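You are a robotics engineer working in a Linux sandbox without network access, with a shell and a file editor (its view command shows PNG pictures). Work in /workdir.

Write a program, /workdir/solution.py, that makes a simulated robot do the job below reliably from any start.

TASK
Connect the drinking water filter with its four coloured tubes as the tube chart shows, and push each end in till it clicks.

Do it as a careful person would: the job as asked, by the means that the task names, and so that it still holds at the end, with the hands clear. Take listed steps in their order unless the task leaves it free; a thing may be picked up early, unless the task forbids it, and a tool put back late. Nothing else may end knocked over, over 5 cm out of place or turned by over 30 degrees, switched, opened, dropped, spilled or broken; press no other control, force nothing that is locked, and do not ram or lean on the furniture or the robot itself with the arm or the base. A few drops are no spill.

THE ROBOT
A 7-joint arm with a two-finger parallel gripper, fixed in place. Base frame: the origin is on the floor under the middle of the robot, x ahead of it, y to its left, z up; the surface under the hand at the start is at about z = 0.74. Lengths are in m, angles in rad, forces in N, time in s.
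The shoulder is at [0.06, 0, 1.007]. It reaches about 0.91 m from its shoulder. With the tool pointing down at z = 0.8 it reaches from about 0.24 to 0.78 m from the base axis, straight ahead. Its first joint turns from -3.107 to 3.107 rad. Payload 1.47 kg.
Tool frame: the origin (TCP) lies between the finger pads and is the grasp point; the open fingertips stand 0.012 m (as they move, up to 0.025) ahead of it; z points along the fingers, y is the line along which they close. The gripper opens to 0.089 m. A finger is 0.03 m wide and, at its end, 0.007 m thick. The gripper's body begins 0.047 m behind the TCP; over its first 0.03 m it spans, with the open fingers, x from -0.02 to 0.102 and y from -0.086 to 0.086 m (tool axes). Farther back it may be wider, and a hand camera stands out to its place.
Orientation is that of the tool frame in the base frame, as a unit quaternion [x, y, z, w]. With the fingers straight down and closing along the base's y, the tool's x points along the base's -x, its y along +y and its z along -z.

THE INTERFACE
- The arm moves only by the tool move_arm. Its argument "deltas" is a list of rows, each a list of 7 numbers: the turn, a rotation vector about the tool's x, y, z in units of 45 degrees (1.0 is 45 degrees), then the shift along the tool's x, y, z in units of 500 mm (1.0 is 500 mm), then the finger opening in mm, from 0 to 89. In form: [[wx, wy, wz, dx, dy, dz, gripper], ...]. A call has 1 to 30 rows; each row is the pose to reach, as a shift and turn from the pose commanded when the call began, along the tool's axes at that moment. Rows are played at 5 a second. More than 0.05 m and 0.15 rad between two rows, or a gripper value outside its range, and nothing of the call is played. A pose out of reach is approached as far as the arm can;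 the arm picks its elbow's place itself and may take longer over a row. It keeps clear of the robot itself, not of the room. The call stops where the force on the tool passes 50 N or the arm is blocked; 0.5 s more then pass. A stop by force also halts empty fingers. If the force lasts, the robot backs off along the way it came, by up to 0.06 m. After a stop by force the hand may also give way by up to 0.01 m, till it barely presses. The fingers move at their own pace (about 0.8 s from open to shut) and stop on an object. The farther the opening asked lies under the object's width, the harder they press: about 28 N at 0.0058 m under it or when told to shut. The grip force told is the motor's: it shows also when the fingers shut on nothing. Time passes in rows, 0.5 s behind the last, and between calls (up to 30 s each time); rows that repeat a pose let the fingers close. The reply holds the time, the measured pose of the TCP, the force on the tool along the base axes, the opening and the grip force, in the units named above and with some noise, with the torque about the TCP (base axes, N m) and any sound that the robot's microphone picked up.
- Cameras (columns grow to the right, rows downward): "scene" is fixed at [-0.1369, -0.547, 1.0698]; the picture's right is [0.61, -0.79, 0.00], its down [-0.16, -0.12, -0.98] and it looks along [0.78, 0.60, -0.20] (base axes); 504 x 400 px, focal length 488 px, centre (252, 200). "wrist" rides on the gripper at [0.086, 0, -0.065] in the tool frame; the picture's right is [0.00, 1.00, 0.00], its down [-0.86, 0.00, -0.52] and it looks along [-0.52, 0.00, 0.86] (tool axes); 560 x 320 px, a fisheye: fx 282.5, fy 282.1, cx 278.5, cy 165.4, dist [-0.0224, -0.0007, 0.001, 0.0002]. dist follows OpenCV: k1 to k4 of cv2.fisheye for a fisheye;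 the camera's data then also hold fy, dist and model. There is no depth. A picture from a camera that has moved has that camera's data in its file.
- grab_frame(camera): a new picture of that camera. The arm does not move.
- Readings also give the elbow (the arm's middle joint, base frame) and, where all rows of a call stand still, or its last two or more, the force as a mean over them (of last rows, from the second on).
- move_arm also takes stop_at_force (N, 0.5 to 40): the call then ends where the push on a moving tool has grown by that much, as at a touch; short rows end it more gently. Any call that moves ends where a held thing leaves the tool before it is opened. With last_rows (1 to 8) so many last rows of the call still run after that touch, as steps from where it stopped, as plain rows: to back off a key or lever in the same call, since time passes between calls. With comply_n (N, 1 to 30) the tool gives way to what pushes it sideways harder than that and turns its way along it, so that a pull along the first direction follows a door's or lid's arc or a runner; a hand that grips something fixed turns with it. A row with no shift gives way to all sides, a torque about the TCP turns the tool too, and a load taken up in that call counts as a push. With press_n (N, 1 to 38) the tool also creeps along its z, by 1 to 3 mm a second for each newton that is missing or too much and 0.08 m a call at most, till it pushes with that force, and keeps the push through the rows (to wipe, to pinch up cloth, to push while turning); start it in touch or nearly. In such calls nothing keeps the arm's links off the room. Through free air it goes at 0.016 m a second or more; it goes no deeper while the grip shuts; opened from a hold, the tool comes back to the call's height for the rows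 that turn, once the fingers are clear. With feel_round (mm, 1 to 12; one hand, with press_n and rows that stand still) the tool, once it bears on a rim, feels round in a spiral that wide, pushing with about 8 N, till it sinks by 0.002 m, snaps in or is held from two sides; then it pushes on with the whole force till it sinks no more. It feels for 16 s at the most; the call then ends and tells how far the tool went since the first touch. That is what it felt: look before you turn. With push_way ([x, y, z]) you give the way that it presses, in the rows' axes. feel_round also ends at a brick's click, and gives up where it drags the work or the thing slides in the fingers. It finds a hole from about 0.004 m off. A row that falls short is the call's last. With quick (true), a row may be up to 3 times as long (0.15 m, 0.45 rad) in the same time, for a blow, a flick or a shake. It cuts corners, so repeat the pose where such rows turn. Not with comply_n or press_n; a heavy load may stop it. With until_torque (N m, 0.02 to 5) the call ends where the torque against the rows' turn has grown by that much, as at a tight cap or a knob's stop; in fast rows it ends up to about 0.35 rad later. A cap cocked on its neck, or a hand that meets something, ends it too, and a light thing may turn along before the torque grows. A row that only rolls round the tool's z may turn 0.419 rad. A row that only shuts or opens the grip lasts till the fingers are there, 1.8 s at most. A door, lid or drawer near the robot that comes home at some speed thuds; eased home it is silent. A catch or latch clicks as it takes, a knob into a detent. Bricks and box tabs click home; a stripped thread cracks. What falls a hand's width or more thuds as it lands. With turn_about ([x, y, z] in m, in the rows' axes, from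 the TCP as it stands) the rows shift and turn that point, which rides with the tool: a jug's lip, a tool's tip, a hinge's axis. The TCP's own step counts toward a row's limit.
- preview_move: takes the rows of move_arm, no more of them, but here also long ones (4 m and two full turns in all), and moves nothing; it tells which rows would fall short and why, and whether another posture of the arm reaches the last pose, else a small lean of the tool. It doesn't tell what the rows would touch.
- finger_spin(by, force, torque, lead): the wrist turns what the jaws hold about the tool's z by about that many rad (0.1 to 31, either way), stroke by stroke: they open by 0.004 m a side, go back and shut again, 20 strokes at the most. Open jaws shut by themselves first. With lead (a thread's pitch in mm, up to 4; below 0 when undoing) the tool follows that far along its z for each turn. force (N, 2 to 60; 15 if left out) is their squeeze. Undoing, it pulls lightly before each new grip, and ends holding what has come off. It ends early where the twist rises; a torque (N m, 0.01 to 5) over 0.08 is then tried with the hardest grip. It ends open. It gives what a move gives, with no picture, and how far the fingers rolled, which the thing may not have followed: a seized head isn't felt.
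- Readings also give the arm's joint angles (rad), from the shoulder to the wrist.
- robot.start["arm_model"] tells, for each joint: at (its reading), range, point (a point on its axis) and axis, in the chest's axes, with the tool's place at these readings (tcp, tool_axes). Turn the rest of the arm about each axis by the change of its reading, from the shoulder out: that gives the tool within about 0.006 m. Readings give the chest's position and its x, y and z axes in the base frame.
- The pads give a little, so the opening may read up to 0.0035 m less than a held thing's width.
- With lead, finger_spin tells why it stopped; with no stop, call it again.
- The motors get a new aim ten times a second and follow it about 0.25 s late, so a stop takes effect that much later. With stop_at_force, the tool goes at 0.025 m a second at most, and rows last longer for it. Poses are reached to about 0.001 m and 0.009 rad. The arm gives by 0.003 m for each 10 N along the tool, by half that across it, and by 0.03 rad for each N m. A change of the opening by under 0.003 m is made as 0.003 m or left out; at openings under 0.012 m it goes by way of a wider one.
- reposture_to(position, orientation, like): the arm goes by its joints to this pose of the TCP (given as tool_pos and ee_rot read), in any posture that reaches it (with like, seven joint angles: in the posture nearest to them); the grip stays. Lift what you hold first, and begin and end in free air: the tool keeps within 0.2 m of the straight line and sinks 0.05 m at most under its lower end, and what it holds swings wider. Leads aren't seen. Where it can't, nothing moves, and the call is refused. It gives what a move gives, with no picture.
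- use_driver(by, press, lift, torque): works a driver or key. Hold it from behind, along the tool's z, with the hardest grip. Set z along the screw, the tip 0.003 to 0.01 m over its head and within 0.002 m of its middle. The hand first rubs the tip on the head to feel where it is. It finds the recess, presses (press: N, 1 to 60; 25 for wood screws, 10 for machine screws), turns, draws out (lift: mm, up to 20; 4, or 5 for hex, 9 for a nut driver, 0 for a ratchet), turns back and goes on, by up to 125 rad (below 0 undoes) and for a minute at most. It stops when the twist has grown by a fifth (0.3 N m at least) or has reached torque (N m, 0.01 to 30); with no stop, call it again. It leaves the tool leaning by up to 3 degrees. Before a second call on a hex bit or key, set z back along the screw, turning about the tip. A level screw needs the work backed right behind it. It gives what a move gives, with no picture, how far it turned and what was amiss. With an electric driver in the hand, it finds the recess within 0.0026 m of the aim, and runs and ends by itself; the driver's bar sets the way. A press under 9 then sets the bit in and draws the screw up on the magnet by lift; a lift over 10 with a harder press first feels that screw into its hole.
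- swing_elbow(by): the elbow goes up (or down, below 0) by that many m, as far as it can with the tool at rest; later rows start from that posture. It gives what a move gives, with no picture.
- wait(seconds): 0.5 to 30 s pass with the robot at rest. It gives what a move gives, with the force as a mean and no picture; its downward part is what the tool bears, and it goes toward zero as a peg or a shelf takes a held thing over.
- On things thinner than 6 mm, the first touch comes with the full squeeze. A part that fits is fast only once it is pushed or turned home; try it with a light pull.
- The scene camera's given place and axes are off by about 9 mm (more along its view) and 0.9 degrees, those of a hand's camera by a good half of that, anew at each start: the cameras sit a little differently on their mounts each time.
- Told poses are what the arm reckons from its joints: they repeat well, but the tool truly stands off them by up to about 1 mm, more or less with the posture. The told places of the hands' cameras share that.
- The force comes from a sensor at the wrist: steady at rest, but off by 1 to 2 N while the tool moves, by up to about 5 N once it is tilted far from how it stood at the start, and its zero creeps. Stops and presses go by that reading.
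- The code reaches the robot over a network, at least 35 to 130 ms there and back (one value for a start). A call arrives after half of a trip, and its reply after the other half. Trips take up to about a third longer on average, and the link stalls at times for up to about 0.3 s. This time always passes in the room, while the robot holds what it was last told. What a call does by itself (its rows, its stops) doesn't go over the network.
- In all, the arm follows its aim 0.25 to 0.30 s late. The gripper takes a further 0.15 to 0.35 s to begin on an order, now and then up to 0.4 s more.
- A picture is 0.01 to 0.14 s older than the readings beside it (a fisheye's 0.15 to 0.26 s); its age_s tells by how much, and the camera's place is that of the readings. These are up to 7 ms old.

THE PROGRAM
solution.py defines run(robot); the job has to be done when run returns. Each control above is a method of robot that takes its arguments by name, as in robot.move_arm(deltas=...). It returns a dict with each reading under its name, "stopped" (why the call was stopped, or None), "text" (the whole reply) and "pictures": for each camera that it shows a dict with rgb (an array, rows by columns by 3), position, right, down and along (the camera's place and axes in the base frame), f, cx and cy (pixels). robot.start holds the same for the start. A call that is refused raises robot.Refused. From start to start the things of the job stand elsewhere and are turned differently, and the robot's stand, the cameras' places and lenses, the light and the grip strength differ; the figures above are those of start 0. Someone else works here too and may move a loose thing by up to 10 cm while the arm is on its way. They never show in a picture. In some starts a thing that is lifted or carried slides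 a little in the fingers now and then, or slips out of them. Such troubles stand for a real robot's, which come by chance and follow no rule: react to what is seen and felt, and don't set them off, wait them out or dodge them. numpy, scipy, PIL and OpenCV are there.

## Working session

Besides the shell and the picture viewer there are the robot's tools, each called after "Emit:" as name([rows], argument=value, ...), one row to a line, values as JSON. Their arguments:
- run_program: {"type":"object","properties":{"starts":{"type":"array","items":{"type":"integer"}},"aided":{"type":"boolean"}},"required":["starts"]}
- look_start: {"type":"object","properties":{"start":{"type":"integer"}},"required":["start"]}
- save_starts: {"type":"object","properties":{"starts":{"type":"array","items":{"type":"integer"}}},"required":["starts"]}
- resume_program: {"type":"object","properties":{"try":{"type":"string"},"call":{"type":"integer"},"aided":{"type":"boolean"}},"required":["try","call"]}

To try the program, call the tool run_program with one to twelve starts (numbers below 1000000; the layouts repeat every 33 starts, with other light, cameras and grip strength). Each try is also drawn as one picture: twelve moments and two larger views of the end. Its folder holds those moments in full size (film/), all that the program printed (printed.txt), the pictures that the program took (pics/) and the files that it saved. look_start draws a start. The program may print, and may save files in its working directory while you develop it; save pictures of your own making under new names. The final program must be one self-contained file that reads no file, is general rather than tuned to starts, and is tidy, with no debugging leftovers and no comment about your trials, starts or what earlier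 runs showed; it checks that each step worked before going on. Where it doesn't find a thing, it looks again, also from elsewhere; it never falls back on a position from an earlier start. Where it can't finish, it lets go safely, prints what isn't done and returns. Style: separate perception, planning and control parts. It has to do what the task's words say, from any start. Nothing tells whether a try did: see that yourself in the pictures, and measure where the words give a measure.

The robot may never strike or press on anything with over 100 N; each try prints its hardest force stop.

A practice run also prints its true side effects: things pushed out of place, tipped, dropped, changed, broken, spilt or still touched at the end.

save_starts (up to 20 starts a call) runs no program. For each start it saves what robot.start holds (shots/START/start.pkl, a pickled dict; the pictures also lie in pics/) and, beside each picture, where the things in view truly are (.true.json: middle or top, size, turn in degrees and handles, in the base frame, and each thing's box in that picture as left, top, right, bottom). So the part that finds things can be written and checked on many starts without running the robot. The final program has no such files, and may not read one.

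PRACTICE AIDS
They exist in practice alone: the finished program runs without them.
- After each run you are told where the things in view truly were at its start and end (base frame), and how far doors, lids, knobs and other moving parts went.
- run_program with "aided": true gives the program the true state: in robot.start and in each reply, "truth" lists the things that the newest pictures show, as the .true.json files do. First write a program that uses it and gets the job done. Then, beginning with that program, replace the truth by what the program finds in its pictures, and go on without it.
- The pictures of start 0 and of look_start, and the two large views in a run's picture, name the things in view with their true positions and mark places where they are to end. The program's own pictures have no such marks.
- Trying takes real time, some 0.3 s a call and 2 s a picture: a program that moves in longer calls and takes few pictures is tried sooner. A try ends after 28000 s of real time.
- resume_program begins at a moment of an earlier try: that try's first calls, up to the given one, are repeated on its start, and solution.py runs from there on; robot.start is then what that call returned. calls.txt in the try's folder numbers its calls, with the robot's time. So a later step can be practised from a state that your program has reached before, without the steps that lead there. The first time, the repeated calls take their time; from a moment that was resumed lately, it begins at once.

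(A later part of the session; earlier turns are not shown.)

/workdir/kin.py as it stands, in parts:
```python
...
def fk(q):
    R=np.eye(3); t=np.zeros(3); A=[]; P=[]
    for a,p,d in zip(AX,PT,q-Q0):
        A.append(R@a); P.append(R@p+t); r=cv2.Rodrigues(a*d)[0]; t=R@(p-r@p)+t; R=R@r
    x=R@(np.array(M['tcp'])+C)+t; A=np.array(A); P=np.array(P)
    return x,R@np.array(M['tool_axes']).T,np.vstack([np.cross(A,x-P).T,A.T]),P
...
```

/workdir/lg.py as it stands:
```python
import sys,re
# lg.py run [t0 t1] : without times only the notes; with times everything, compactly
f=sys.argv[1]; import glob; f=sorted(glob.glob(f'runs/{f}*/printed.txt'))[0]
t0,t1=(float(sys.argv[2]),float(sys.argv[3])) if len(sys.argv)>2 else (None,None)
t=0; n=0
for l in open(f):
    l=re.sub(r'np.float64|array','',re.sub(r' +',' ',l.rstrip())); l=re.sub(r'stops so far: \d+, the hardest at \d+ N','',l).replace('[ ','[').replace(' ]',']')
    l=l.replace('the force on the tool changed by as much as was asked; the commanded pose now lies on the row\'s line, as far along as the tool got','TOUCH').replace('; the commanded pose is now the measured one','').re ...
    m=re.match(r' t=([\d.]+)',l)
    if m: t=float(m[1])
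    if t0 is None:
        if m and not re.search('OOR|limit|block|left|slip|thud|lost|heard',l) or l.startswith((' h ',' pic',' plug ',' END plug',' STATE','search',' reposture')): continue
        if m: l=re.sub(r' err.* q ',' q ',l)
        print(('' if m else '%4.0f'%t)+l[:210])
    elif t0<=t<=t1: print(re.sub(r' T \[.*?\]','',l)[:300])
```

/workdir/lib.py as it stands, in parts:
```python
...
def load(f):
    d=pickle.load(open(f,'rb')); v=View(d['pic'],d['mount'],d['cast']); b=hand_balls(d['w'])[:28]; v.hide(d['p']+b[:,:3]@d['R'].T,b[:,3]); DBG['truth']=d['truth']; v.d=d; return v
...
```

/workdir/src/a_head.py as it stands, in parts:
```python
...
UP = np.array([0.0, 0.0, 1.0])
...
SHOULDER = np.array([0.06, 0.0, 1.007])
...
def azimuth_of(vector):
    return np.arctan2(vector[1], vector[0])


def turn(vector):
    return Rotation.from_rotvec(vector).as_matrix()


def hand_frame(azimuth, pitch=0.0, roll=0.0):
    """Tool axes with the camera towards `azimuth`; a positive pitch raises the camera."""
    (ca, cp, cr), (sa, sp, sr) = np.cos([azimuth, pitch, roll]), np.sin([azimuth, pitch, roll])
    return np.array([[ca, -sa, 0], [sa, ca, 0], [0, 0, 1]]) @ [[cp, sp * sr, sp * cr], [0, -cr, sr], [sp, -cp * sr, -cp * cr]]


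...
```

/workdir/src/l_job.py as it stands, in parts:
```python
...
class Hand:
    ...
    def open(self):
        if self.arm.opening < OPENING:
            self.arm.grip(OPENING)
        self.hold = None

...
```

```bash
cd /workdir && cat > lf.py <<'E'
import sys,re,glob
# lf.py run t0 t1 : compact force log
f=sorted(glob.glob(f'runs/{sys.argv[1]}*/printed.txt'))[0]; T=list(map(float,sys.argv[2:])); t=0
for l in open(f):
    l=re.sub(r' +',' ',l.rstrip()).replace('[ ','[').replace(' ]',']'); l=re.sub(r'stops so far: \d+, the hardest at \d+ N','',l)
    l=l.replace('the force on the tool changed by as much as was asked; the commanded pose now lies on the row\'s line, as far along as the tool got','TOUCH').replace('; the commanded pose is now the measured one','').replace('(the readings are from after the stop)','').replace('the force on the tool passed its limit','LIMIT').replace('stopped in row','row')
    m=re.match(r' t=([\d.]+)',l)
    if m: t=float(m[1])
    if any(a<=t<=b for a,b in zip(T[::2],T[1::2])) and not l.startswith((' pic',' STATE','search')):
        print(re.sub(r' q \[.*?\] el [\d.]+','',l)[:220],end='\n' if not m or 1 else '')
E
python3 lf.py 015_start1 51 80 100 122 412 445
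```

```text
 t=51.4 [0.5751 0.1267 0.9658] [165 -22 0] err [-0.2 0.3 -0.1] F [1.1, -0.2, 0.6] T [0.01, 0.22, -0.01] w 0.0168
 END held yellow m0.00 [0.5859 0.1238 0.9364] az+90 -105 tilt 23.0 err [-0.1 0.3 0.4] true yaw -105.0 tilt 24
 held [-0.7 6.6 0.1] 0.003
 aim 3 [0.3 0.1 0. 1.2] [0.1 0.1 0.]
 t=53.6 [0.5651 0.1292 0.8621] [165 -45 0] err [0. -0. -0.] F [1.9, 0.0, 1.5] T [0.03, 0.37, -0.06] w 0.0168
 t=55.9 [0.5652 0.1293 0.8512] [165 -45 0] err [0.1 0.1 10.1] F [1.8, 0.0, 3.2] T [0.07, 0.41, -0.06] w 0.0168 row 8: TOUCH
 h [0.1 0. 12.1]
 h [0.1 0. 12.1]
 h [0.1 0. 12.1]
 t=57.8 [0.5672 0.1292 0.8486] [165 -46 0] err [1.8 -0.1 7.5] F [-1.7, -1.8, 14.5] T [-0.04, 0.21, -0.07] w 0.0168
 h [2.4 -0.1 9.8]
 t=59.0 [0.5667 0.1291 0.8445] [165 -46 0] err [1.5 -0. 7.4] F [-0.4, -1.1, 13.9] T [-0.04, 0.14, -0.09] w 0.0168
 h [2. -0.3 5.8]
 t=60.2 [0.5666 0.1293 0.8443] [165 -46 0] err [1.4 0.3 11.2] F [-4.5, -2.3, 21.3] T [-0.14, 0.1, -0.15] w 0.0168
 h [2.1 -0.1 5.7]
 t=61.5 [0.567 0.1289 0.8433] [165 -47 0] err [2.3 0.1 14.2] F [-5.1, -2.1, 26.0] T [-0.22, -0.08, -0.21] w 0.0168
 h [2.6 -0.6 4.9]
 t=62.8 [0.5671 0.1291 0.8413] [165 -47 0] err [2.9 0.5 16.2] F [-4.3, -2.2, 28.2] T [-0.15, -0.06, -0.13] w 0.0168
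 h [2.8 -0.4 3.]
 t=63.6 [0.5671 0.129 0.8412] [165 -47 0] err [0. -0.1 -0.1] F [2.3, 0.2, 2.6] T [0.05, 0.38, -0.06] w 0.0168
 t=65.4 [0.5671 0.129 0.8412] [165 -47 0] err [0. -0.1 -0.1] F [1.9, 0.1, 2.0] T [0.04, 0.41, -0.09] w 0.0307
 t=67.3 [0.5772 0.1257 0.8851] [165 -45 0] err [0.6 -0.4 -0.8] F [1.3, 0.1, 0.3] T [0.02, 0.42, -0.09] w 0.0304
 t=69.1 [0.5769 0.1256 0.8865] [165 -45 0] err [0.3 -0.5 0.6] F [1.7, -0.4, 2.7] T [0.0, 0.35, -0.05] w 0.01
 t=70.6 [0.5772 0.1262 0.884] [165 -45 0] err [0.6 0.1 20.1] F [1.5, -0.5, 2.3] T [0.03, 0.34, -0.05] w 0.01 row 4: TOUCH
 h [0.8 -0. 42.1]
 t=73.0 [0.5774 0.1269 0.8758] [165 -46 0] err [0. 0.8 9.9] F [-4.5, -1.2, 20.3] T [-0.15, 0.4, -0.11] w 0.01
 h [1.1 0.7 34.]
 t=74.3 [0.5774 0.1271 0.8756] [165 -46 0] err [0.5 1.1 13.7] F [-4.8, -1.4, 26.2] T [-0.2, 0.38, -0.09] w 0.01
 h [1.3 0.8 33.9]
 t=75.5 [0.5774 0.1271 0.8755] [165 -46 0] err [1. 1.2 17.6] F [-7.8, -2.3, 33.3] T [-0.31, 0.43, -0.14] w 0.01
 h [1.4 0.8 33.8]
 t=76.8 [0.577 0.1266 0.8748] [165 -47 0] err [1.4 0.9 20.9] F [-9.1, -2.8, 39.5] T [-0.35, 0.44, -0.17] w 0.0103
 h [1.2 0.2 33.2]
 t=77.7 [0.5762 0.1263 0.8749] [165 -46 0] err [-0.8 -0.3 0.1] F [2.3, -0.2, 3.6] T [0.0, 0.4, -0.06] w 0.0096
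 t=79.5 [0.5762 0.1262 0.8749] [164 -46 0] err [-0.8 -0.4 0.1] F [1.8, 0.4, 1.6] T [-0.01, 0.34, -0.12] w 0.0304
 t=104.1 [0.5513 0.0868 0.9491] [-135 -34 -1] err [0.4 -0.7 -0.2] F [0.1, 0.1, -0.6] T [-0.01, -0.06, -0.01] w 0.0304
 t=106.5 [0.5826 0.12 0.8871] [-135 -34 -1] err [-0.2 0.6 -0.2] F [0.2, -0.2, -0.7] T [0.05, -0.04, 0.01] w 0.0304
 t=108.4 [0.5828 0.1191 0.8873] [-135 -34 -1] err [0. -0.3 -0.] F [0.0, 0.1, -0.4] T [0.0, -0.05, -0.03] w 0.0092
 t=110.9 [0.583 0.1189 0.8759] [-135 -34 -1] err [0.2 -0.5 10.6] F [0.3, 0.0, 0.4] T [0.02, -0.03, 0.01] w 0.0089 row 9: TOUCH
 h [-0.1 -0.4 32.6]
 t=112.5 [0.5834 0.1189 0.8754] [-135 -35 0] err [0.4 0. 8.1] F [-2.5, -0.7, 11.8] T [-0.01, 0.01, -0.01] w 0.0096
 h [0.6 -0.4 32.1]
 t=113.8 [0.584 0.1189 0.8752] [-135 -35 0] err [1.2 0.1 11.9] F [-5.7, -1.1, 18.6] T [-0.02, 0.11, 0.02] w 0.01
 h [1.3 -0.4 31.9]
 t=115.0 [0.5841 0.1188 0.8752] [-135 -35 0] err [1.9 0.1 15.9] F [-7.3, -0.9, 24.5] T [0.03, 0.15, 0.03] w 0.01
 h [1.4 -0.4 31.9]
 t=116.2 [0.584 0.1188 0.8751] [-135 -35 0] err [2.5 0.2 19.8] F [-7.8, -1.6, 30.3] T [0.05, 0.17, 0.04] w 0.0103
 h [1.5 -0.3 31.9]
 t=117.5 [0.5841 0.1187 0.875] [-135 -35 0] err [3.4 0.2 23.7] F [-10.8, -2.0, 36.9] T [0.06, 0.26, 0.05] w 0.0103
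 h [1.6 -0.4 31.8]
 t=118.7 [0.5839 0.1187 0.8749] [-134 -36 0] err [4.3 0.4 27.6] F [-11.1, -2.6, 42.5] T [0.08, 0.26, 0.06] w 0.0103
 h [1.5 -0.3 31.7]
 t=119.6 [0.5828 0.119 0.8758] [-134 -36 0] err [-1.1 0.3 0.9] F [0.4, -0.2, 1.0] T [0.02, -0.05, 0.01] w 0.0092
 t=121.7 [0.583 0.119 0.8749] [-134 -36 0] err [-0.9 0.3 0.] F [0.1, -0.1, -0.7] T [0.04, -0.07, 0.01] w 0.0307
 t=414.1 [0.6503 0.1085 0.8638] [-112 -32 0] err [-0.5 -0.9 -0.] F [-0.3, -0.4, -1.3] T [0.11, -0.11, -0.01] w 0.0168
 t=416.5 [0.6507 0.1098 0.8529] [-112 -32 0] err [-0.1 0.4 10.1] F [-0.5, 0.2, -0.6] T [0.12, -0.12, -0.03] w 0.0168 row 9: TOUCH
 h [-0.1 0.4 12.1]
 h [-0.1 0.4 12.1]
 h [-0.1 0.4 12.1]
 t=418.3 [0.6508 0.1098 0.8475] [-112 -32 0] err [0.2 -0. 4.7] F [-1.8, 0.2, 5.1] T [0.25, -0.13, 0.02] w 0.0168
 h [0. 0.5 6.8]
 t=419.6 [0.6508 0.1097 0.8471] [-112 -32 0] err [0.3 -0.1 8.3] F [-5.1, -0.7, 12.1] T [0.3, -0.05, 0.05] w 0.0168
 h [0.1 0.5 6.4]
 t=420.8 [0.6512 0.1099 0.8462] [-112 -33 0] err [1.2 0.1 11.4] F [-7.1, -1.2, 16.8] T [0.36, -0.01, 0.1] w 0.0168
 h [0.5 0.8 5.6]
 t=422.1 [0.6513 0.1101 0.8453] [-112 -33 1] err [2. 0.4 14.5] F [-8.4, -1.1, 21.8] T [0.53, -0.09, 0.11] w 0.0173
 h [0.7 1.1 4.8]
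 t=423.3 [0.6515 0.1106 0.8433] [-111 -33 1] err [3.1 1.1 16.5] F [-8.2, -0.5, 24.2] T [0.6, -0.08, 0.12] w 0.0173
 h [1. 1.6 2.9]
 t=424.6 [0.6515 0.1109 0.8402] [-111 -33 1] err [3.9 1.4 17.4] F [-7.3, 0.5, 26.2] T [0.55, -0.09, 0.09] w 0.0173
 h [1. 1.9 -0.2]
 t=425.4 [0.6514 0.1109 0.8402] [-112 -33 1] err [-0.1 0. 0.] F [-0.2, 0.3, -0.5] T [0.05, -0.11, -0.03] w 0.0168
 t=427.3 [0.6516 0.1104 0.8403] [-112 -33 1] err [0.1 -0.5 0.1] F [-0.2, -0.1, -1.4] T [0.1, -0.1, -0.01] w 0.0307
 t=429.1 [0.6573 0.1233 0.8875] [-113 -32 0] err [0.6 -0.5 -0.] F [-0.5, -0.1, -1.6] T [0.13, -0.15, -0.03] w 0.0307
 t=431.0 [0.6573 0.1233 0.8875] [-113 -32 0] err [0.6 -0.5 -0.] F [-0.6, -0.1, -1.8] T [0.13, -0.14, -0.04] w 0.0096
 t=433.4 [0.6568 0.1234 0.875] [-113 -32 0] err [0.1 -0.4 9.5] F [-0.9, -0.3, -1.4] T [0.09, -0.08, -0.01] w 0.0096 row 9: TOUCH
 h [0. -0.3 31.5]
 t=435.1 [0.6573 0.1233 0.8747] [-112 -32 0] err [0.6 -0.1 7.2] F [-3.5, -0.3, 8.7] T [0.13, 0.03, -0.01] w 0.01
 h [0.6 -0.3 31.2]
 t=436.4 [0.6579 0.1227 0.8748] [-112 -32 0] err [1.5 -0.6 11.3] F [-5.8, -1.3, 15.0] T [0.17, 0.08, -0.02] w 0.01
 h [1.3 -0.9 31.3]
 t=437.6 [0.6579 0.1226 0.8747] [-112 -32 0] err [2.1 -0.6 15.2] F [-7.3, -1.5, 20.8] T [0.15, 0.14, -0.02] w 0.01
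 h [1.4 -1. 31.2]
 t=438.9 [0.6577 0.1226 0.8743] [-112 -33 0] err [2.6 -0.5 18.8] F [-8.5, -2.0, 26.2] T [0.16, 0.23, 0.01] w 0.0103
 h [1.3 -1. 30.8]
 t=440.1 [0.6579 0.1224 0.8742] [-112 -33 1] err [3.7 -0.5 22.7] F [-10.1, -2.3, 31.6] T [0.15, 0.3, 0.02] w 0.0103
 h [1.5 -1.2 30.7]
 t=441.4 [0.6577 0.1224 0.8735] [-112 -33 1] err [4.5 -0.2 26.] F [-11.8, -2.6, 37.5] T [0.16, 0.37, 0.04] w 0.0108
 h [1.4 -1.2 30.]
 t=442.7 [0.6576 0.1205 0.8701] [-112 -32 1] err [5.6 -1.9 26.6] F [0.0, -0.8, -0.9] T [0.11, -0.08, 0.0] w 0.0139 heard: snap  row 3: LIMIT at 85 N 
 t=443.5 [0.6562 0.1216 0.8692] [-112 -32 1] err [-1.4 1.1 -0.9] F [-3.4, -0.3, 0.9] T [0.12, -0.03, -0.01] w 0.0108 
```

```bash
cd /workdir && cat > clicks.py <<'E'
import sys,re,glob,numpy as np
for f in sorted(sum((glob.glob(f'runs/{a}*/printed.txt') for a in sys.argv[1:]),[])):
    print('==',f); hist=[]; mode=''; last=None
    for l in open(f):
        m=re.match(r'\s+t=([\d.]+) \[(.*?)\] \[(.*?)\] err \[(.*?)\] F \[(.*?)\] T \[(.*?)\] w ([\d.]+)',l)
        if m:
            F=np.array(m[5].split(','),float); w=float(m[7]); lim=re.search(r'limit at (\d+)',l)
            last=[float(m[1]),F,w,None,'snap' in l,lim and lim[1],m[3]]; hist.append(last)
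        elif l.startswith('   h') and last: last[3]=np.array(l[l.index('[')+1:l.index(']')].split(),float)
        elif 'PLUGGED' in l:
            s=''
            for t,F,w,h,c,lim,a in hist:
                if h is not None or c or lim:
                    s+=' %s%.0f/%.0f'%('P' if w<0.0125 else '',F[2],np.hypot(*F[:2]))+('@%.1f'%(h[2]-(25 if w<0.0125 else 0)) if h is not None else '')+('*' if c else '')+('!'+lim if lim else '')
            print('%4.0f'%hist[-1][0],' '.join(l.split()[1:])[:26],'['+re.sub(' +',' ',hist[-2][6])+']',s); hist=[]
E
python3 clicks.py 015 | cut -c1-260
```

```text
== runs/015_start1/printed.txt
  84 yellow CARBON IN 0 0.0065 [164 -46 0]  3/2@12.1 14/2@9.8 14/1@5.8 21/5@5.7 26/6@4.9 28/5@3.0 P2/2@17.1 P20/5@9.0 P26/5@8.9 P33/8@8.8 P40/10@8.2
 126 yellow CARBON IN 0 0.0065 [-134 -36 0]  P0/0@7.6 P12/3@7.1 P19/6@6.9 P24/7@6.9 P30/8@6.9 P37/11@6.8 P42/11@6.7
 160 yellow CARBON IN 0 0.00600 [-134 -36 1]  P-0/1@8.2 P12/2@7.1 P18/5@7.1 25/9@30.5 P31/10@6.8 P37/11@6.8 P43/12@6.7
 226 green POLISH IN 1 0.0 [ 90 -40 0]  1/1@11.3 9/1@5.9 15/3@4.9 21/4@4.2 21/4*
 283 green CARBON OUT 1 0.0 [-82 -34 0]  -2/0@13.9 -2/1@5.9 5/3@6.0 12/6@5.7 17/5@5.3 16/5*
 451 red SEDIMENT IN 1 0.0005 [-112 -32 1]  -1/1@12.1 5/2@6.8 12/5@6.4 17/7@5.6 22/8@4.8 24/8@2.9 26/7@-0.2 P-1/1@6.5 P9/4@6.2 P15/6@6.3 P21/7@6.2 P26/9@5.8 P32/10@5.7 P38/12@5.0 -1/1*!85
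 526 red SUPPLY 0 0.00600000000 [119 -46 -1]  4/2@12.4 11/1@6.3 18/3@5.9 25/5@5.5 31/6@4.5 P4/2@7.9 P14/1@4.6 P19/1@3.2 P26/3@3.1 P34/7@3.1 P40/8@2.3
 560 red SUPPLY 0 0.008 [ 89 -34 -1]  P2/1@7.3 12/3@29.7 P19/2@5.0 P26/4@4.4 P32/5@4.2 P40/7@4.1
 594 red SUPPLY 0 0.00550000000 [ 90 -34 -1]  P3/2@8.1 P16/0@7.4 P22/2@6.3 P27/2@5.8 P34/4@5.5 P41/7@4.8
 708 blue TAP 1 0.0005 [ 82 -40 0]  2/2@11.5 7/2@6.3 13/4@5.9 17/6@4.9 21/6@4.3 20/4*
 783 blue POLISH OUT 1 0.0005 [-142 -32 1]  0/1@15.1 -0/2@5.8 8/3@5.7 15/5@5.5 20/6@4.7 27/8@4.5 P1/1@7.5 P14/4@7.2 P21/6@7.1 P26/7@7.1 P33/8@6.9 P33/10*
 834 yellow CARBON IN 0 0.00600 [-67 -34 1]  P-1/2@9.2 P12/3@7.5 P17/4@7.0 P24/7@6.9 P31/8@6.8 P38/9@6.7 P44/10@6.4
 871 yellow CARBON IN 0 0.00550 [-67 -34 1]  P-1/2@8.1 P13/4@7.7 P20/5@7.6 P25/7@7.5 P32/8@7.3 P38/9@7.1 P45/10@7.0
 907 yellow CARBON IN 0 0.005 [-67 -34 1]  P-1/2@8.1 P13/4@7.2 P18/6@7.2 P25/7@7.4 P32/8@7.3 P38/9@7.2 P45/10@7.1
 948 red SUPPLY 0 0.00550000000 [ 89 -34 0]  P2/2@7.3 P14/1@6.3 P20/2@5.8 P26/4@5.1 P33/5@4.8 P40/6@4.4
 981 red SUPPLY 0 0.00550000000 [ 89 -34 -1]  P2/2@7.9 P16/1@7.5 P23/3@6.7 P30/5@6.4 P38/6@6.2 P45/7@5.9
1011 red SUPPLY 0 0.00750000000 [ 90 -35 0]  P2/1@8.1 1/0@23.0
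1066 yellow CARBON IN 0 0.00550 [-67 -34 0]  P-1/1@8.9 P13/3@7.6 P21/5@7.5 P26/6@7.4 P33/8@7.2 P39/10@6.4
1099 yellow CARBON IN 0 0.008 [-67 -34 1]  P-1/1@8.6 P17/9@7.7
1135 yellow CARBON IN 0 0.0065 [-67 -34 1]  P-1/2@9.0 P13/3@7.9 P20/6@7.5 P25/6@7.4 P32/8@7.2 P38/10@6.4 P44/10@6.2
1175 red SUPPLY 0 0.00550000000 [ 90 -34 0]  P2/2@7.9 P15/1@7.0 P20/2@6.4 P26/3@5.6 P34/5@5.4 P40/6@4.6
1209 red SUPPLY 0 0.00550000000 [ 90 -34 0]  P2/2@8.3 P18/1@7.5 P23/3@6.6 P30/5@6.5 P37/5@6.3 P45/8@6.1
1243 red SUPPLY 0 0.00600000000 [ 90 -34 -1]  P2/1@8.4 P18/1@7.3 P23/2@6.9 P32/4@6.8 P38/6@6.6 P45/7@6.4
== runs/015_start10/printed.txt
 135 yellow CARBON IN 1 0.00150 [172 -41 0]  -1/0@12.8 5/3@7.0 10/6@6.4 14/6@5.6 18/7@5.5 23/8@5.6 24/8@2.8 -0/1*!52
 219 yellow SEDIMENT OUT 1 0.0 [-97 -33 0]  0/0@11.8 5/2@6.5 11/4@6.4 16/5@5.6 20/7@5.0 19/5*
 316 green POLISH IN 1 0.0005 [103 -55 0]  1/0@16.8 8/4@15.8 0/0@15.6 0/1@0.7 1/0@15.5 0/1@6.3 7/3@6.3 14/4@5.9 19/4@5.1 19/4*
 421 green CARBON OUT 1 0.00150 [165 -34 -1]  0/0@12.1 7/2@6.5 12/4@5.9 17/5@5.2 24/8@4.9 28/9@4.6 P0/1@7.3 P13/6@6.7 P20/9@6.5 P24/9@6.5 P30/11@6.4 P30/7@5.7 P10/6*
 586 red SEDIMENT IN 0 0.008 [-127 -33 2]  1/0@13.1 12/5@10.9 15/5@10.1 16/3@6.2 20/5@6.1 24/6@5.9 29/8@5.5 P0/0@8.9 P10/2@8.0 P15/4@7.9 P19/5@7.8 P24/8@7.7 P28/8@7.7 P33/9@7.6 P37/10@7.5 P41/10@7.4
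 622 red SEDIMENT IN 0 inf [-76 -34 -1] 
 796 blue POLISH OUT 0 0.006000 [-149 -41 1]  0/0@12.7 7/1@6.5 12/3@6.5 17/6@6.1 22/7@5.5 28/9@5.2 P0/0@7.6 9/1@30.6 P18/7@7.3 P24/9@7.3 P29/10@7.3 P35/11@7.2 P40/11@7.2
 830 blue POLISH OUT 0 0.0065 [-149 -36 1]  P1/0@7.8 P11/2@7.2 P17/5@7.0 21/4@31.1 P30/11@7.2 P34/10@7.1 P40/11@7.1
 864 blue POLISH OUT 0 0.0065 [-150 -36 1]  P1/0@8.4 P13/3@7.4 P19/6@7.4 P25/8@7.4 P30/9@7.3 P36/11@7.2 P41/11@7.2
1170 red SEDIMENT IN 0 0.0065 [-150 -34 1]  2/1@16.3 9/8@9.7 16/11@9.1 19/8@8.6 18/6@4.5 23/9@4.4 27/10@4.3 P1/2@12.0 P11/2@9.6 P14/2@9.3 P16/2@8.4 P20/2@8.3 P23/2@7.8 P27/4@7.6 P31/6@7.5
1206 red SEDIMENT IN 0 0.006000 [-135 -36 1]  P1/1@8.2 P10/5@7.8 P14/7@7.8 P17/7@7.8 P21/9@7.7 P25/9@7.7 P29/9@7.5 P32/10@7.0 P36/11@7.0
1240 blue POLISH OUT 0 0.007 [-150 -36 1]  P1/0@8.6 P12/2@8.0 P20/6@8.1 P24/6@8.0 P30/9@7.9 P35/9@7.8 P42/12@7.7
1274 blue POLISH OUT 0 0.007 [-150 -36 1]  P1/0@7.9 P12/3@7.4 P18/6@7.2 24/7@31.3 P29/10@6.9 P34/10@6.9 P40/10@6.8
1306 blue POLISH OUT 0 0.005500 [-150 -36 1]  P2/0@7.9 P12/3@7.3 P18/5@7.2 P23/5@7.1 P29/8@7.2 P35/10@7.1 P40/11@7.0
1373 green CARBON OUT 0 inf [104 -35 -1]  P2/1@4.4 P8/1@3.8 P12/1@3.2 P16/2@3.0 P21/4@2.1 26/12@24.1 P29/9@-0.2 P34/9@-0.1 P39/10@-0.2
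1470 red SEDIMENT IN 0 0.006000 [-134 -36 1]  P2/1@8.3 P10/3@8.2 P14/4@8.2 P18/7@8.1 P22/7@8.0 P26/9@7.9 P29/9@7.9 P33/9@7.7 P36/10@7.5
1507 red SEDIMENT IN 0 inf [-135 -36 1]  P1/1@6.2 P8/4@5.9 P12/6@5.9 P16/6@5.9 P20/9@5.9 20/8@28.3 24/10@28.2 28/10@28.3 32/10@28.0
1639 blue POLISH OUT 0 0.006000 [-150 -36 1]  P0/1@10.9 P14/5@8.6 P19/7@8.5 P25/8@8.4 P29/8@7.7 P35/10@7.6 P2/4!50
1672 blue POLISH OUT 0 0.0065 [-149 -35 1]  P-1/1@16.6 P12/4@7.2 P18/7@7.1 P24/7@7.0 P30/10@6.9 P35/10@6.9 P41/12@6.7
1704 blue POLISH OUT 1 0.0005 [-149 -35 1]  P1/1@18.6 P14/6@7.4 P20/8@7.3 P26/8@7.3 P32/11@7.2 P38/11@7.0 P37/12*
1765 blue TAP 1 0.0 [-127 -53 1]  2/0@12.1 11/5@10.3 10/3@5.9 15/4@5.5 19/6@4.9 23/6@4.4 21/4*
== runs/015_start12/printed.txt
 110 yellow CARBON IN 1 0.00150 [157 -46 0]  -0/0@14.6 0/1@6.2 7/3@6.2 12/7@6.2 17/7@5.6 21/7@5.6 25/9@4.2 27/7@2.1 P1/1@9.2 P15/7@8.6 P20/8@8.5 P23/8@8.5 P29/10@8.4 P34/11@8.3 P2/3*!72
 242 yellow SEDIMENT OUT 0 0.00 [-149 -34 2]  0/1@15.9 -2/2@8.5 6/5@8.5 11/8@8.5 14/8@8.4 16/7@6.5 21/9@6.4 23/7@4.9 28/9@4.9 P1/1@8.5 P10/3@8.2 P15/4@8.2 P19/5@8.2 P23/7@8.2 P27/7@7.4 P32/9@7.3 P35/10@7.2 P40/12@7.1
 278 yellow SEDIMENT OUT 0 0.00 [-157 -36 1]  P2/0@23.6 P12/3@9.0 P16/2@8.7 P20/3@8.6 P24/5@8.6 P29/8@8.5 P33/8@8.3 P37/9@8.2 P42/10@8.1
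 347 green POLISH IN 1 0.0005 [ 89 -42 1]  0/1@14.3 0/1@6.3 8/3@6.3 15/6@6.0 19/6@5.3 18/5*
 466 green CARBON OUT 0 0.007 [-113 -38 0]  0/0@16.6 -0/1@7.3 8/3@7.3 14/6@7.3 19/6@7.0 24/8@6.0 27/8@4.8 P0/0@8.9 P12/2@7.7 15/2@30.7
 495 green CARBON OUT 0 0.007 [-157 -35 0]  P2/1@21.5
 623 red SUPPLY 1 0.00150000000 [158 -40 0]  -0/1@13.5 -0/0@6.4 6/4@6.5 13/7@6.4 18/7@5.8 23/8@5.0 26/9@4.3 P0/0@8.0 P13/6@7.4 P19/7@7.3 P25/10@7.2 P31/11@7.2 P37/12@7.0 P2/4*!103
 688 red SEDIMENT IN 1 0.001 [105 -32 0]  0/1@16.4 1/0@7.1 7/3@7.1 12/6@7.1 17/6@7.0 22/9@7.0 26/9@6.8 P1/1@9.7 P12/3@8.8 P17/6@8.7 P20/7@7.7 P25/7@7.6 23/9*
 888 blue POLISH OUT 0 0.007 [-165 -41 0]  0/0@12.2 6/2@7.2 12/4@7.1 17/6@6.3 22/8@6.2 26/9@4.9 27/5@2.3 P0/1@7.9 P12/5@7.2 P19/8@7.1 P23/9@6.4 P28/10@5.9 P34/10@5.9 P39/10@5.8
 925 blue POLISH OUT 0 0.010000 [-157 -36 1]  P0/0@4.6 P7/2@4.2 P12/6@3.5 P19/9@3.4 P24/8@3.4 P30/12@3.5 P35/12@3.4 P40/12@3.4
 994 yellow SEDIMENT OUT 0 0.01 [-148 -38 2]  P2/7@20.9 P18/6@15.2 P20/6@13.8 P24/7@12.6 P27/7@12.0 P30/7@11.1 P34/8@10.2 P37/7@9.3
1030 yellow SEDIMENT OUT 0 0.01 [-149 -37 1]  P2/1@19.5 P12/3@9.0 P16/4@8.7 P21/5@8.6 24/7@30.9 P27/9@5.9 P32/9@5.9 P36/11@5.6 P40/11@5.4
1066 yellow SEDIMENT OUT 1 0.00 [-149 -36 1]  P2/1@16.2 P12/2@9.2 P17/3@9.0 P22/6@9.0 P26/7@8.9 P29/7@8.7 P33/7@7.6 P37/9@7.1 P37/9*
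1452 red SUPPLY 0 inf [ 66 -35 -2]  P4/1@18.5 P31/6@11.9 P35/7@10.4 P40/10@8.4
1494 red SEDIMENT IN 0 -0.003 [-67 -35 1]  P1/1@3.9 P8/2@3.5 P14/3@3.3 P19/4@3.3 26/7@27.4 P31/8@2.8 P38/11@2.8 P44/12@2.8
```

```bash
cd /workdir && sh mklib.sh && cat > t17.py <<'E'
from kin import *
import glob
D=[]
for f in glob.glob('runs/015*/printed.txt'):
    zero=None
    for l in open(f):
        m=re.match(r'\s+t=([\d.]+) \[(.*?)\] \[(.*?)\] err \[(.*?)\] F \[(.*?)\] T \[(.*?)\] w ([\d.]+) q \[(.*?)\]',l)
        if not m: continue
        g=lambda i:np.array(m[i].replace(',',' ').split(),float)
        W=np.r_[g(5),g(6)]
        if 'stopped' in l: continue
        if np.linalg.norm(W[:3])<3.5 and np.linalg.norm(g(4))<1.5: zero=W
        elif W[2]>10 and zero is not None: D.append((g(2),np.radians(g(3)),g(4)/1000,W-zero,g(8),f[-18:],m[1]))
print(len(D))
A=[];b=[]
for p,a,e,W,q,*_ in D:
    J=fk(q)[2]; tau=J.T@W; z=hand_frame(*a)[:,2]
    A.append(np.c_[J[:3]*tau,z*(z@W[:3]),W[:3]-z*(z@W[:3])]); b.append(e)
A=np.array(A);b=np.array(b)
from scipy.optimize import nnls
x=nnls(A.reshape(-1,9),b.ravel())[0]; r=A@x-b; print('k',1/np.maximum(x[:7],1e-9),x[7:]*1000,'rms',r.std(0)*1000, 'signal',b.std(0)*1000)
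for (p,a,e,W,q,*_),rr in list(zip(D,r))[::22]:
    J=fk(q)[2]; z=hand_frame(*a)[:,2]; C=J@np.diag(x[:7])@J.T; C[:3,:3]+=x[7]*np.outer(z,z)+x[8]*(np.eye(3)-np.outer(z,z))
    R=turn(UP*azimuth_of(p-SHOULDER)); print(p,np.degrees(a[:2]).round(),'cz(r,t,z)',(R.T@C[:3,2]*1000).round(2),'rot/N',(R.T@C[3:,2]*1000).round(2),'crr,ctt',(np.diag(R.T@C[:3,:3]@R)*1000).round(2)[:2],'res',(rr*1000).round(1))
E
python3 t17.py; grep -n "" runs/015_start1/calls.txt | sed -n 28,42p | cut -c1-200
```

```text
370
k [1.0000e+09 1.1420e+03 9.4144e+02 9.1683e+02 2.1158e+03 2.0136e+03 1.0000e+09] [0.3155 0.2208] rms [0.8064 0.739  1.3902] signal [1.425  1.5954 7.0571]
[0.6555 0.0855 0.8445] [157. -48.] cz(r,t,z) [0.25 0.03 0.76] rot/N [ 0.03 -0.98 -0.02] crr,ctt [0.49 0.66] res [ 0.2 -0.2  0.4]
[ 0.744  -0.1759  0.875 ] [-149.  -34.] cz(r,t,z) [ 0.23 -0.04  0.98] rot/N [-0.04 -1.17  0.  ] crr,ctt [0.38 0.68] res [ 0.1 -0.7  1.8]
[0.5848 0.1448 0.8426] [155. -43.] cz(r,t,z) [0.24 0.03 0.71] rot/N [ 0.05 -0.92 -0.01] crr,ctt [0.48 0.62] res [-1.3  0.2 -0.8]
[ 0.6021 -0.1456  0.8743] [-165.  -40.] cz(r,t,z) [ 0.22 -0.03  0.79] rot/N [ 0.01 -1.   -0.01] crr,ctt [0.43 0.62] res [-0.5 -0.4  0.8]
[ 0.7451 -0.1233  0.8735] [-150.  -36.] cz(r,t,z) [ 0.24 -0.03  0.92] rot/N [ 0.07 -1.09  0.  ] crr,ctt [0.41 0.69] res [ 0.4  0.5 -1.7]
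[0.5672 0.1292 0.8486] [165. -46.] cz(r,t,z) [0.21 0.03 0.68] rot/N [-0.13 -0.86 -0.  ] crr,ctt [0.46 0.59] res [-0.8  0.4  0.6]
[0.5148 0.1402 0.8447] [ 90. -40.] cz(r,t,z) [0.19 0.06 0.52] rot/N [ 0.14 -0.6  -0.05] crr,ctt [0.45 0.55] res [ 0.4  0.2 -0.6]
[0.5061 0.1915 0.8699] [119. -46.] cz(r,t,z) [0.18 0.06 0.56] rot/N [ 0.07 -0.72 -0.02] crr,ctt [0.43 0.55] res [ 0.7 -0.   0.4]
[ 0.5265 -0.1359  0.8754] [-142.  -33.] cz(r,t,z) [ 0.22 -0.06  0.7 ] rot/N [-0.11 -0.91 -0.02] crr,ctt [0.44 0.55] res [-0.7  0.5  0.6]
[0.5129 0.19   0.8734] [ 90. -34.] cz(r,t,z) [0.2  0.03 0.58] rot/N [-0.07 -0.7  -0.02] crr,ctt [0.43 0.53] res [-0.  -0.9 -1. ]
[0.5127 0.1896 0.8739] [ 90. -34.] cz(r,t,z) [0.2  0.05 0.58] rot/N [-0.02 -0.7  -0.02] crr,ctt [0.42 0.53] res [ 0.2 -0.1 -1.6]
[0.552  0.2606 0.8439] [103. -55.] cz(r,t,z) [0.15 0.02 0.62] rot/N [-0.02 -0.74 -0.1 ] crr,ctt [0.34 0.54] res [ 0.4 -0.1  0.3]
[0.7003 0.2334 0.876 ] [-127.  -33.] cz(r,t,z) [ 0.24 -0.04  0.96] rot/N [-0.17 -1.17 -0.02] crr,ctt [0.4  0.69] res [ 0.8 -0.8  0.9]
[ 0.6343 -0.0467  0.8754] [-149.  -35.] cz(r,t,z) [ 0.24 -0.04  0.72] rot/N [-0.12 -0.92 -0.01] crr,ctt [0.49 0.6 ] res [-0.1  0.3 -1.5]
[ 0.6347 -0.0467  0.8763] [-150.  -35.] cz(r,t,z) [ 0.23 -0.03  0.82] rot/N [ 0.01 -1.02 -0.02] crr,ctt [0.44 0.64] res [ 0.5 -0.6  1.1]
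[ 0.7088 -0.0389  0.8681] [104. -35.] cz(r,t,z) [0.19 0.05 0.82] rot/N [-0.   -0.97 -0.04] crr,ctt [0.36 0.63] res [-0.3  0.7 -0.6]
[ 0.6353 -0.0458  0.8754] [-150.  -35.] cz(r,t,z) [ 0.23 -0.05  0.72] rot/N [-0.21 -0.91 -0.01] crr,ctt [0.46 0.62] res [-0.2  0.  -0.7]
28:28 57.8 s move_arm
29:29 59.0 s move_arm
30:30 60.2 s move_arm
31:31 61.5 s move_arm
32:32 62.8 s move_arm
33:33 63.6 s move_arm
34:34 65.4 s move_arm
35:35 67.3 s move_arm
36:36 69.1 s move_arm
37:37 70.6 s move_arm
38:38 73.0 s move_arm
39:39 74.3 s move_arm
40:40 75.5 s move_arm
41:41 76.8 s move_arm
42:42 77.7 s move_arm
```

```bash
cd /workdir && python3 lg.py 015_start10 2>/dev/null | grep -v "END held\|areas\| aim " | sed 's/ az+90.* err/ err/; s/ true yaw [-0-9.]*//' | cut -c1-150 | awk '$1+0<1135 || /^ t=/' | head -120
```

```text
  21cal 30 0.14 0.26 [-4. 1.2 -8.3 5.6 -4.3 8.6] [0.6289 0.1119 0.8164 -0.0051]
  28 END found yellow m0.84 [0.4928 0.3619 0.7462] err [-0.1 0.5 -0.7] tilt 90
  28 END found yellow m0.83 [0.4801 0.4041 0.7471] err [0.3 0.7 0.2] tilt 90
  28 move [((1.2), 85, ([197., 5., -0.]), ([0.494, 0.408, 0.769])), None]
  39 END take yellow m0.74 [0.4805 0.4045 0.7475] err [0.7 1. 0.5] tilt 90
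  44 held [1.8 0.6 -0.5] 0.038
  57 lay [0.36 0.2 0.7475] [0.36 -0. 0.7475]
  79 END found yellow m0.80 [0.3692 0.0035 0.7481] err [-0.1 0.8 1.] tilt 90
  79 END found yellow m0.78 [0.5017 0.1098 0.7478] err [-1.7 -2. 0.7] tilt 90
  79 plan 4.0 1.1 lean 39 [-36. 51. -0.] 1
  85 END take yellow m0.76 [0.5028 0.1125 0.7476] err [-0.8 0.4 0.6] tilt 90
  90 held [-0. 0. -0.] 0.026
 104 held [-0. 0. -0.] 0.028
 104 first CARBON IN 172 1
 113 held [-0. 0. 0.] 0.029
 t=126.7 [0.6099 0.2397 0.835] [172 -41 0] q [0.3 0.4 0.1 2.1 -1.5 0.4 -1.2] el 1.26 heard: snap  stopped in row 3: the force on the tool passed its l
 135 PLUGGED yellow CARBON IN 1 0.0015000000000000005
 171 END found yellow m0.79 [0.6859 0.278 0.7706] err [-0.8 0.6 1.7] tilt 18
 171 second SEDIMENT OUT 1.9 0.8 lean 32 [140. -49. 9.] round -113 to -98
 174 END take yellow m0.81 [0.6863 0.2786 0.7698] err [-0.4 1.1 0.9] tilt 18
 179 held [-0. 0. 0.] 0.014
 201 held [-0. 0. 0.] 0.005
 t=211.2 [0.6992 -0.0271 0.8448] [-97 -33 0] q [-0.1 0.8 -0.2 1.4 0.8 1.2 1.1] el 1.18 heard: snap 
 219 PLUGGED yellow SEDIMENT OUT 1 0.0
 224 END found green m0.91 [0.5358 -0.2147 0.7458] err [-0.1 0.3 -1.] tilt 90
 224 END found green m0.90 [0.5489 -0.1732 0.7481] err [-0.1 -0.1 0.9] tilt 90
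 224 plan 6.0 3.2 lean 53 [145. 37. 0.] -1
 236 END take green m0.90 [0.5495 -0.1737 0.7476] err [0.5 -0.6 0.6] tilt 90
 240 held [1.9 1. 0.1] 0.001
 254 held [1.7 1.2 0.1] 0.0
 254 first POLISH IN 105 -1
 260 held [1.7 0.2 0.1] 0.001
 t=308.5 [0.5521 0.2606 0.8382] [103 -55 -1] q [0.4 0.9 0.6 1.3 -1.1 1.8 -0.6] el 1.14 heard: snap 
 316 PLUGGED green POLISH IN 1 0.0005
 330 END found green m0.78 [0.5242 0.191 0.7697] err [-0.2 0.8 0.9] tilt 12
 330The green tube: its free end cannot be reached.
 338 follow [(([0.629, 0.112, 0.816, -0.005]), 3), (([0.629, 0.112, 0.816, -0.005]), 3)]
 348 END found green m0.82 [0.5245 0.1904 0.7703] err [-0. 0.4 1.6] tilt 12
 348 second CARBON OUT 4.1 1.9 lean 32 [174. -38. -14.] round 51 to 165
 365 END take green m0.84 [0.5244 0.1905 0.7702] err [-0.1 0.4 1.5] tilt 12
 369 held [-0. 0. 0.] 0.053
 384 held [-0. 0. 0.] 0.066
 t=412.9 [0.6222 -0.0113 0.8702] [165 -33 -1] q [-2.5 -0.3 2.5 2.3 -0.1 0. -2.7] el 1.28 heard: snap 
 421 PLUGGED green CARBON OUT 1 0.0015000000000000005
 433 END found red m0.91 [0.6705 -0.3545 0.7475] err [-0.1 -0.3 0.5] tilt 90
 433 END found red m0.91 [0.6543 -0.3363 0.7469] err [0. -0.4 0.] tilt 90
 433 move [None, ((1.5), 70, ([49., 20., 0.]), ([0.69 , -0.298, 0.771]))]
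 455 lay [0.36 -0.2 0.7475] [0.36 -0. 0.7475]
 469 END found red m0.76 [0.3747 -0.0766 0.7467] err [-0.9 0.6 -0.1] tilt 90
 469 END found red m0.75 [0.3605 -0.0735 0.7478] err [1.4 0.9 0.8] tilt 90
 469 move [None, ((0.7), 90, ([-105., -0., -0.]), ([0.4 , 0.022, 0.767]))]
 504 lay [0.36 0.2 0.7475] [0.36 -0. 0.7475]
 519 END found red m0.92 [0.3211 -0.0876 0.7473] err [-0.3 0.7 0.3] tilt 90
 519 END found red m0.89 [0.363 -0.0886 0.7469] err [-0.3 0.8 -0.] tilt 90
 519 plan 7.1 1.5 lean 32 [-87. 58. -0.] 1
 523 END take red m0.89 [0.3633 -0.0885 0.7476] err [0. 0.9 0.6] tilt 90
 528 held [-0. -0. 0.] 0.049
 541 held [-0. -0. 0.] 0.047
 541 first SEDIMENT IN -128 1
 546 held [-0. 0. 0.] 0.047
 586 PLUGGED red SEDIMENT IN 0 0.008
 586The red tube: it has not clicked home in SEDIMENT IN.
 591 follow [(([0.629, 0.112, 0.816, -0.007]), 0)]
 594 follow [(([0.629, 0.112, 0.816, -0.007]), 0)]
 598 follow [(([0.629, 0.112, 0.816, -0.007]), 0)]
 602 follow [(([0.629, 0.112, 0.816, -0.007]), 0)]
 622 PLUGGED red SEDIMENT IN 0 inf
 622The red tube: it has not clicked home in SEDIMENT IN.
 630 follow [(([0.629, 0.112, 0.816, -0.007]), 0), (([0.717, 0.078, 0.816, -0.054]), 2)]
 668 END found red m0.63 [0.832 0.1995 0.7725] err [36.5 0.4 -49.1] tilt 4
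 668 END found red m0.57 [0.7863 0.1995 0.8446] err [-6.6 0.6 13.2] tilt 4
 668 move [None, None]
 668The red tube: no part of it can be taken.
 677 follow [(([0.717, 0.078, 0.816, -0.054]), 2), (([0.717, 0.078, 0.816, -0.054]), 2)]
 686 END found blue m0.88 [0.5092 0.5324 0.7457] err [1.4 0.7 -1.] tilt 90
 686 END found blue m0.87 [0.5195 0.4897 0.7464] err [0.7 0. -0.4] tilt 90
 686 move [((1.3), 105, ([193., -15., -0.]), ([0.525, 0.491, 0.77])), None]
 693 END take blue m0.87 [0.5189 0.49 0.7475] err [0.1 0.3 0.5] tilt 90
 698 held [-7.6 -5.8 -0.2] 0.039
 711 lay [0.36 0.2 0.7475] [0.36 -0. 0.7475]
 733 END found blue m0.90 [0.359 0.0005 0.7472] err [0.3 0.9 0.2] tilt 90
 733 END found blue m0.87 [0.2776 0.0196 0.7483] err [0.5 0.7 1.3] tilt 90
 733 plan 3.3 1.0 lean 39 [-110. 51. -0.] -1
 737 END take blue m0.90 [0.2781 0.02 0.7475] err [0.9 1. 0.5] tilt 90
 742 held [-0. 0. -0.] 0.018
 756 held [-0. 0. 0.] 0.025
 756 first POLISH OUT -150 -1
 759 held [-0. 0. -0.] 0.022
 796 PLUGGED blue POLISH OUT 0 0.006000000000000001
 796The blue tube: it has not clicked home in POLISH OUT.
 803 follow [(([0.717, 0.078, 0.816, -0.054]), 0), (([0.714, 0.08 , 0.816, -0.052]), 0)]
 830 PLUGGED blue POLISH OUT 0 0.0065
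 830The blue tube: it has not clicked home in POLISH OUT.
 837 follow [(([0.717, 0.078, 0.816, -0.054]), 0), (([0.714, 0.08 , 0.816, -0.052]), 0)]
 864 PLUGGED blue POLISH OUT 0 0.0065
 864The blue tube: it has not clicked home in POLISH OUT.
 870 follow [(([0.717, 0.078, 0.816, -0.054]), 0), (([0.714, 0.08 , 0.816, -0.052]), 0)]
 882 inspect {'SEDIMENT OUT': ([0.001 , 0.0005, 0.001]), 'CARBON OUT': ([0.002 , 0.0025, 0.0035]), 'POLISH OUT': ([0.005 , 0.0045, 0.0065])}
 893 inspect {'CARBON IN': ([0.0015]), 'POLISH IN': ([0.0015])}
 946 END found red m0.84 [0.7956 0.2002 0.8233] err [-0.1 0.3 1.7] tilt 3
 946 plan 11.8 3.7 lean 39 [157. -37. 2.] 1
 946 move [((3.3), 45, ([137., -44., 3.]), ([0.781, 0.217, 0.854])), None]
 953 END take red m0.75 [0.7958 0.2006 0.8235] err [0. 0.7 1.9] tilt 3
 957 held [1.8 -13. 0.7] 0.087
 959The red tube: it is caught on the way.
 969 follow [(([0.717, 0.078, 0.816, -0.054]), 1), (([0.717, 0.078, 0.816, -0.053]), 1)]
1025 END found red m0.83 [0.7966 0.1996 0.8263] err [-0.1 0.5 0.7] tilt 3
1025 END found red m0.80 [0.7793 0.2232 0.8106] err [-0.4 0.7 1.] tilt 10
1025 plan 12.5 4.3 lean 39 [-128. -39. -4.] 1
1025 move [((1.4), 45, ([132., -54., -3.]), ([0.763, 0.238, 0.838])), None]
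1032 END take red m0.79 [0.7793 0.223 0.8103] err [-0.4 0.6 0.6] tilt 11
1037 held [-0. 5.6 0.1] 0.001
1049 lay [0.36 0.2 0.7475] [0.36 -0. 0.7475]
 t=1067.6 [0.4172 0.0371 1.0908] [-90 0 0] q [-0.4 -0.4 0.4 2.1 0.2 1.5 1.5] el 1.29 heard: thud 
1074 END found red m0.91 [0.3506 -0.0266 0.7475] err [-0.6 0.6 -0.5] tilt 80
1074 END found red m0.86 [0.4396 0.0422 0.747] err [-0.8 0.4 0.] tilt 90
1074 plan 10.0 1.9 lean 32 [-36. 58. -0.] 1
1088 END take red m0.89 [0.4394 0.0428 0.7476] err [-1. 0.9 0.6] tilt 90
1093 held [-0. 0. 0.] 0.051
1106 held [-0. -0. -0.] 0.052
```

```bash
cd /workdir && python3 - <<'E'
import pickle,glob
for r in('015_start10','015_start12'):
    last=None
    for f in sorted(glob.glob(f'runs/{r}/*.pkl')):
        d=pickle.load(open(f,'rb')); t=[x for x in d['truth'] or [] if 'filter' in x['name']]
        if t and (last is None or max(abs(a-b) for a,b in zip(t[0]['centre'],last))>0.0015): last=t[0]['centre']; print(f,last,t[0]['yaw'])
E
python3 lf.py 015_start10 578 622 | cut -c1-170; grep -n "pic 0*[5-7][0-9] " runs/015_start10/printed.txt | tr -s ' ' | tr '\n' ';' | cut -c1-900
```

```text
runs/015_start10/001_overviews_wrist.pkl [0.629, 0.112, 0.778] -90.0
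runs/015_start10/055_overviews_wrist.pkl [0.533, -0.014, 0.934] -117.0
runs/015_start10/056_overviews_wrist.pkl [0.491, 0.138, 0.93] -120.0
runs/015_start10/057_overviews_wrist.pkl [0.486, -0.183, 0.938] -117.0
runs/015_start10/058_overviews_wrist.pkl [0.39, -0.065, 0.935] -116.0
runs/015_start10/059_confirm_wrist.pkl [0.717, 0.078, 0.778] -93.0
runs/015_start12/001_overviews_wrist.pkl [0.674, -0.049, 0.778] -90.0
runs/015_start12/068_locate_wrist.pkl [0.65, 0.01, 0.784] -80.0
runs/015_start12/069_locate_wrist.pkl [0.646, -0.017, 0.778] -76.0
runs/015_start12/070_take_wrist.pkl [0.658, -0.007, 0.778] -80.0
runs/015_start12/098_locate_wrist.pkl [0.629, 0.002, 0.778] -88.0
runs/015_start12/101_locate_wrist.pkl [0.588, 0.006, 0.778] -97.0
runs/015_start12/102_locate_wrist.pkl [0.552, 0.003, 0.778] -94.0
runs/015_start12/142_overviews_wrist.pkl [0.55, 0.003, 0.778] -95.0
runs/015_start12/160_overviews_wrist.pkl [0.548, 0.003, 0.778] -95.0
 t=578.5 [0.7001 0.2331 0.8757] [-127 -34 2] err [5.2 1. 36.2] F [-9.2, -3.1, 40.9] T [-0.09, 0.23, 0.04] w 0.0108 
 h [2.4 -0.4 32.4]
 t=579.3 [0.6991 0.2334 0.8764] [-127 -34 2] err [-1. 0.3 0.7] F [-0.7, -0.2, 1.2] T [-0.07, 0.02, -0.02] w 0.0092 
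 t=581.1 [0.6992 0.2335 0.8753] [-127 -33 2] err [-0.9 0.4 -0.4] F [-0.1, 0.5, -0.5] T [-0.04, -0.02, -0.03] w 0.0312 
 t=586.0 [0.6634 0.191 0.9585] [-127 -34 2] err [-0.9 0.4 -0.3] F [0.0, 0.6, -0.9] T [-0.02, -0.05, -0.03] w 0.0312 
 plug red 0.71 8.0
 PLUGGED red SEDIMENT IN 0 0.008
 END plug red m0.00 [0.7012 0.2368 0.8164] az+90 -90 tilt 0.0 err [-1.8 -0.2 -5.2] true yaw -35.0 tilt 4
The red tube: it has not clicked home in SEDIMENT IN.
 t=587.7 [0.6593 0.1864 0.9671] [-126 -35 2] err [20. 25.6 -49.9] F [0.1, 0.4, -3.2] T [0.24, -0.24, 0.01] w 0.0312  row 1: TOUCH
 t=591.0 [0.5922 0.0258 1.0637] [-141 6 0] err [1.2 3.2 -4.5] F [-0.4, 1.8, -23.5] T [1.12, -1.54, -0.18] w 0.0312 
 follow [(array([0.629, 0.112, 0.816, -0.007]), 0)]
 t=594.3 [0.543 0.1951 1.0611] [-141 6 0] err [2. 2.5 -7.1] F [0.6, 0.6, -23.5] T [1.25, -1.44, -0.03] w 0.0312 
 follow [(array([0.629, 0.112, 0.816, -0.007]), 0)]
 t=598.4 [0.541 -0.1539 1.0666] [-141 6 0] err [-0. 3.5 -1.6] F [0.5, 3.3, -23.1] T [1.0, -1.41, -0.18] w 0.0312 
 follow [(array([0.629, 0.112, 0.816, -0.007]), 0)]
 t=601.7 [0.4416 -0.0038 1.0663] [-141 6 0] err [0.6 3.6 -1.9] F [0.9, 1.3, -24.0] T [1.18, -1.42, 0.03] w 0.0312 
 follow [(array([0.629, 0.112, 0.816, -0.007]), 0)]
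 t=607.4 [0.7118 0.1866 0.9499] [-76 -34 -1] err [0.6 -0.7 0.6] F [-0.2, 0.4, -0.1] T [-0.07, 0.01, -0.01] w 0.0312 
 t=609.8 [0.703 0.2305 0.887] [-76 -34 -1] err [-0.5 -1.6 -0.3] F [0.0, 0.8, 0.0] T [-0.1, 0.02, 0.02] w 0.0312 
 t=611.9 [0.703 0.2306 0.8865] [-76 -34 -1] err [-0.5 -1.5 -0.8] F [0.0, 0.7, -0.2] T [-0.09, 0.03, 0.01] w 0.0104 
 t=614.9 [0.7032 0.2303 0.8649] [-76 -34 -1] err [-0.3 -1.8 -0.4] F [0.0, 0.5, 0.2] T [-0.08, 0.02, 0.01] w 0.0104 
 t=617.0 [0.7032 0.2303 0.8649] [-76 -34 -1] err [-0.3 -1.8 -0.4] F [0.0, 0.6, 0.0] T [-0.07, 0.02, 0.01] w 0.0312 
 t=621.8 [0.7125 0.1755 0.9479] [-76 -34 -1] err [0.5 -0.4 0.1] F [0.2, 0.5, -0.2] T [-0.06, 0.06, 0.02] w 0.0312 
 plug red 0.0 -3.0
 PLUGGED red SEDIMENT IN 0 inf
 END plug red m0.00 [0.7022 0.2369 0.8164] az+90 -90 tilt 0.0 err [-72.8 10.9 9.8] true yaw -39.0 tilt 9
The red tube: it has not clicked home in SEDIMENT IN.
337: pic 50 take;341: pic 51 dbg_held;345: pic 52 plug_first;351: pic 53 insert;397: pic 54 confirm;404: pic 55 overviews;408: pic 56 overviews;412: pic 57 overviews;416: pic 58 overviews;426: pic 59 confirm;433: pic 60 overviews;438: pic 61 locate;441: pic 62 locate;443: pic 63 places_to_look;449: pic 64 places_to_look;451: pic 65 locate;453: pic 66 locate;460: pic 67 overviews;465: pic 68 locate;467: pic 69 locate;472: pic 70 take;476: pic 71 dbg_held;488: pic 72 locate;490: pic 73 locate;495: pic 74 take;499: pic 75 dbg_held;503: pic 76 plug_first;509: pic 77 insert;549: pic 78 confirm;556: pic 79 overviews;
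```

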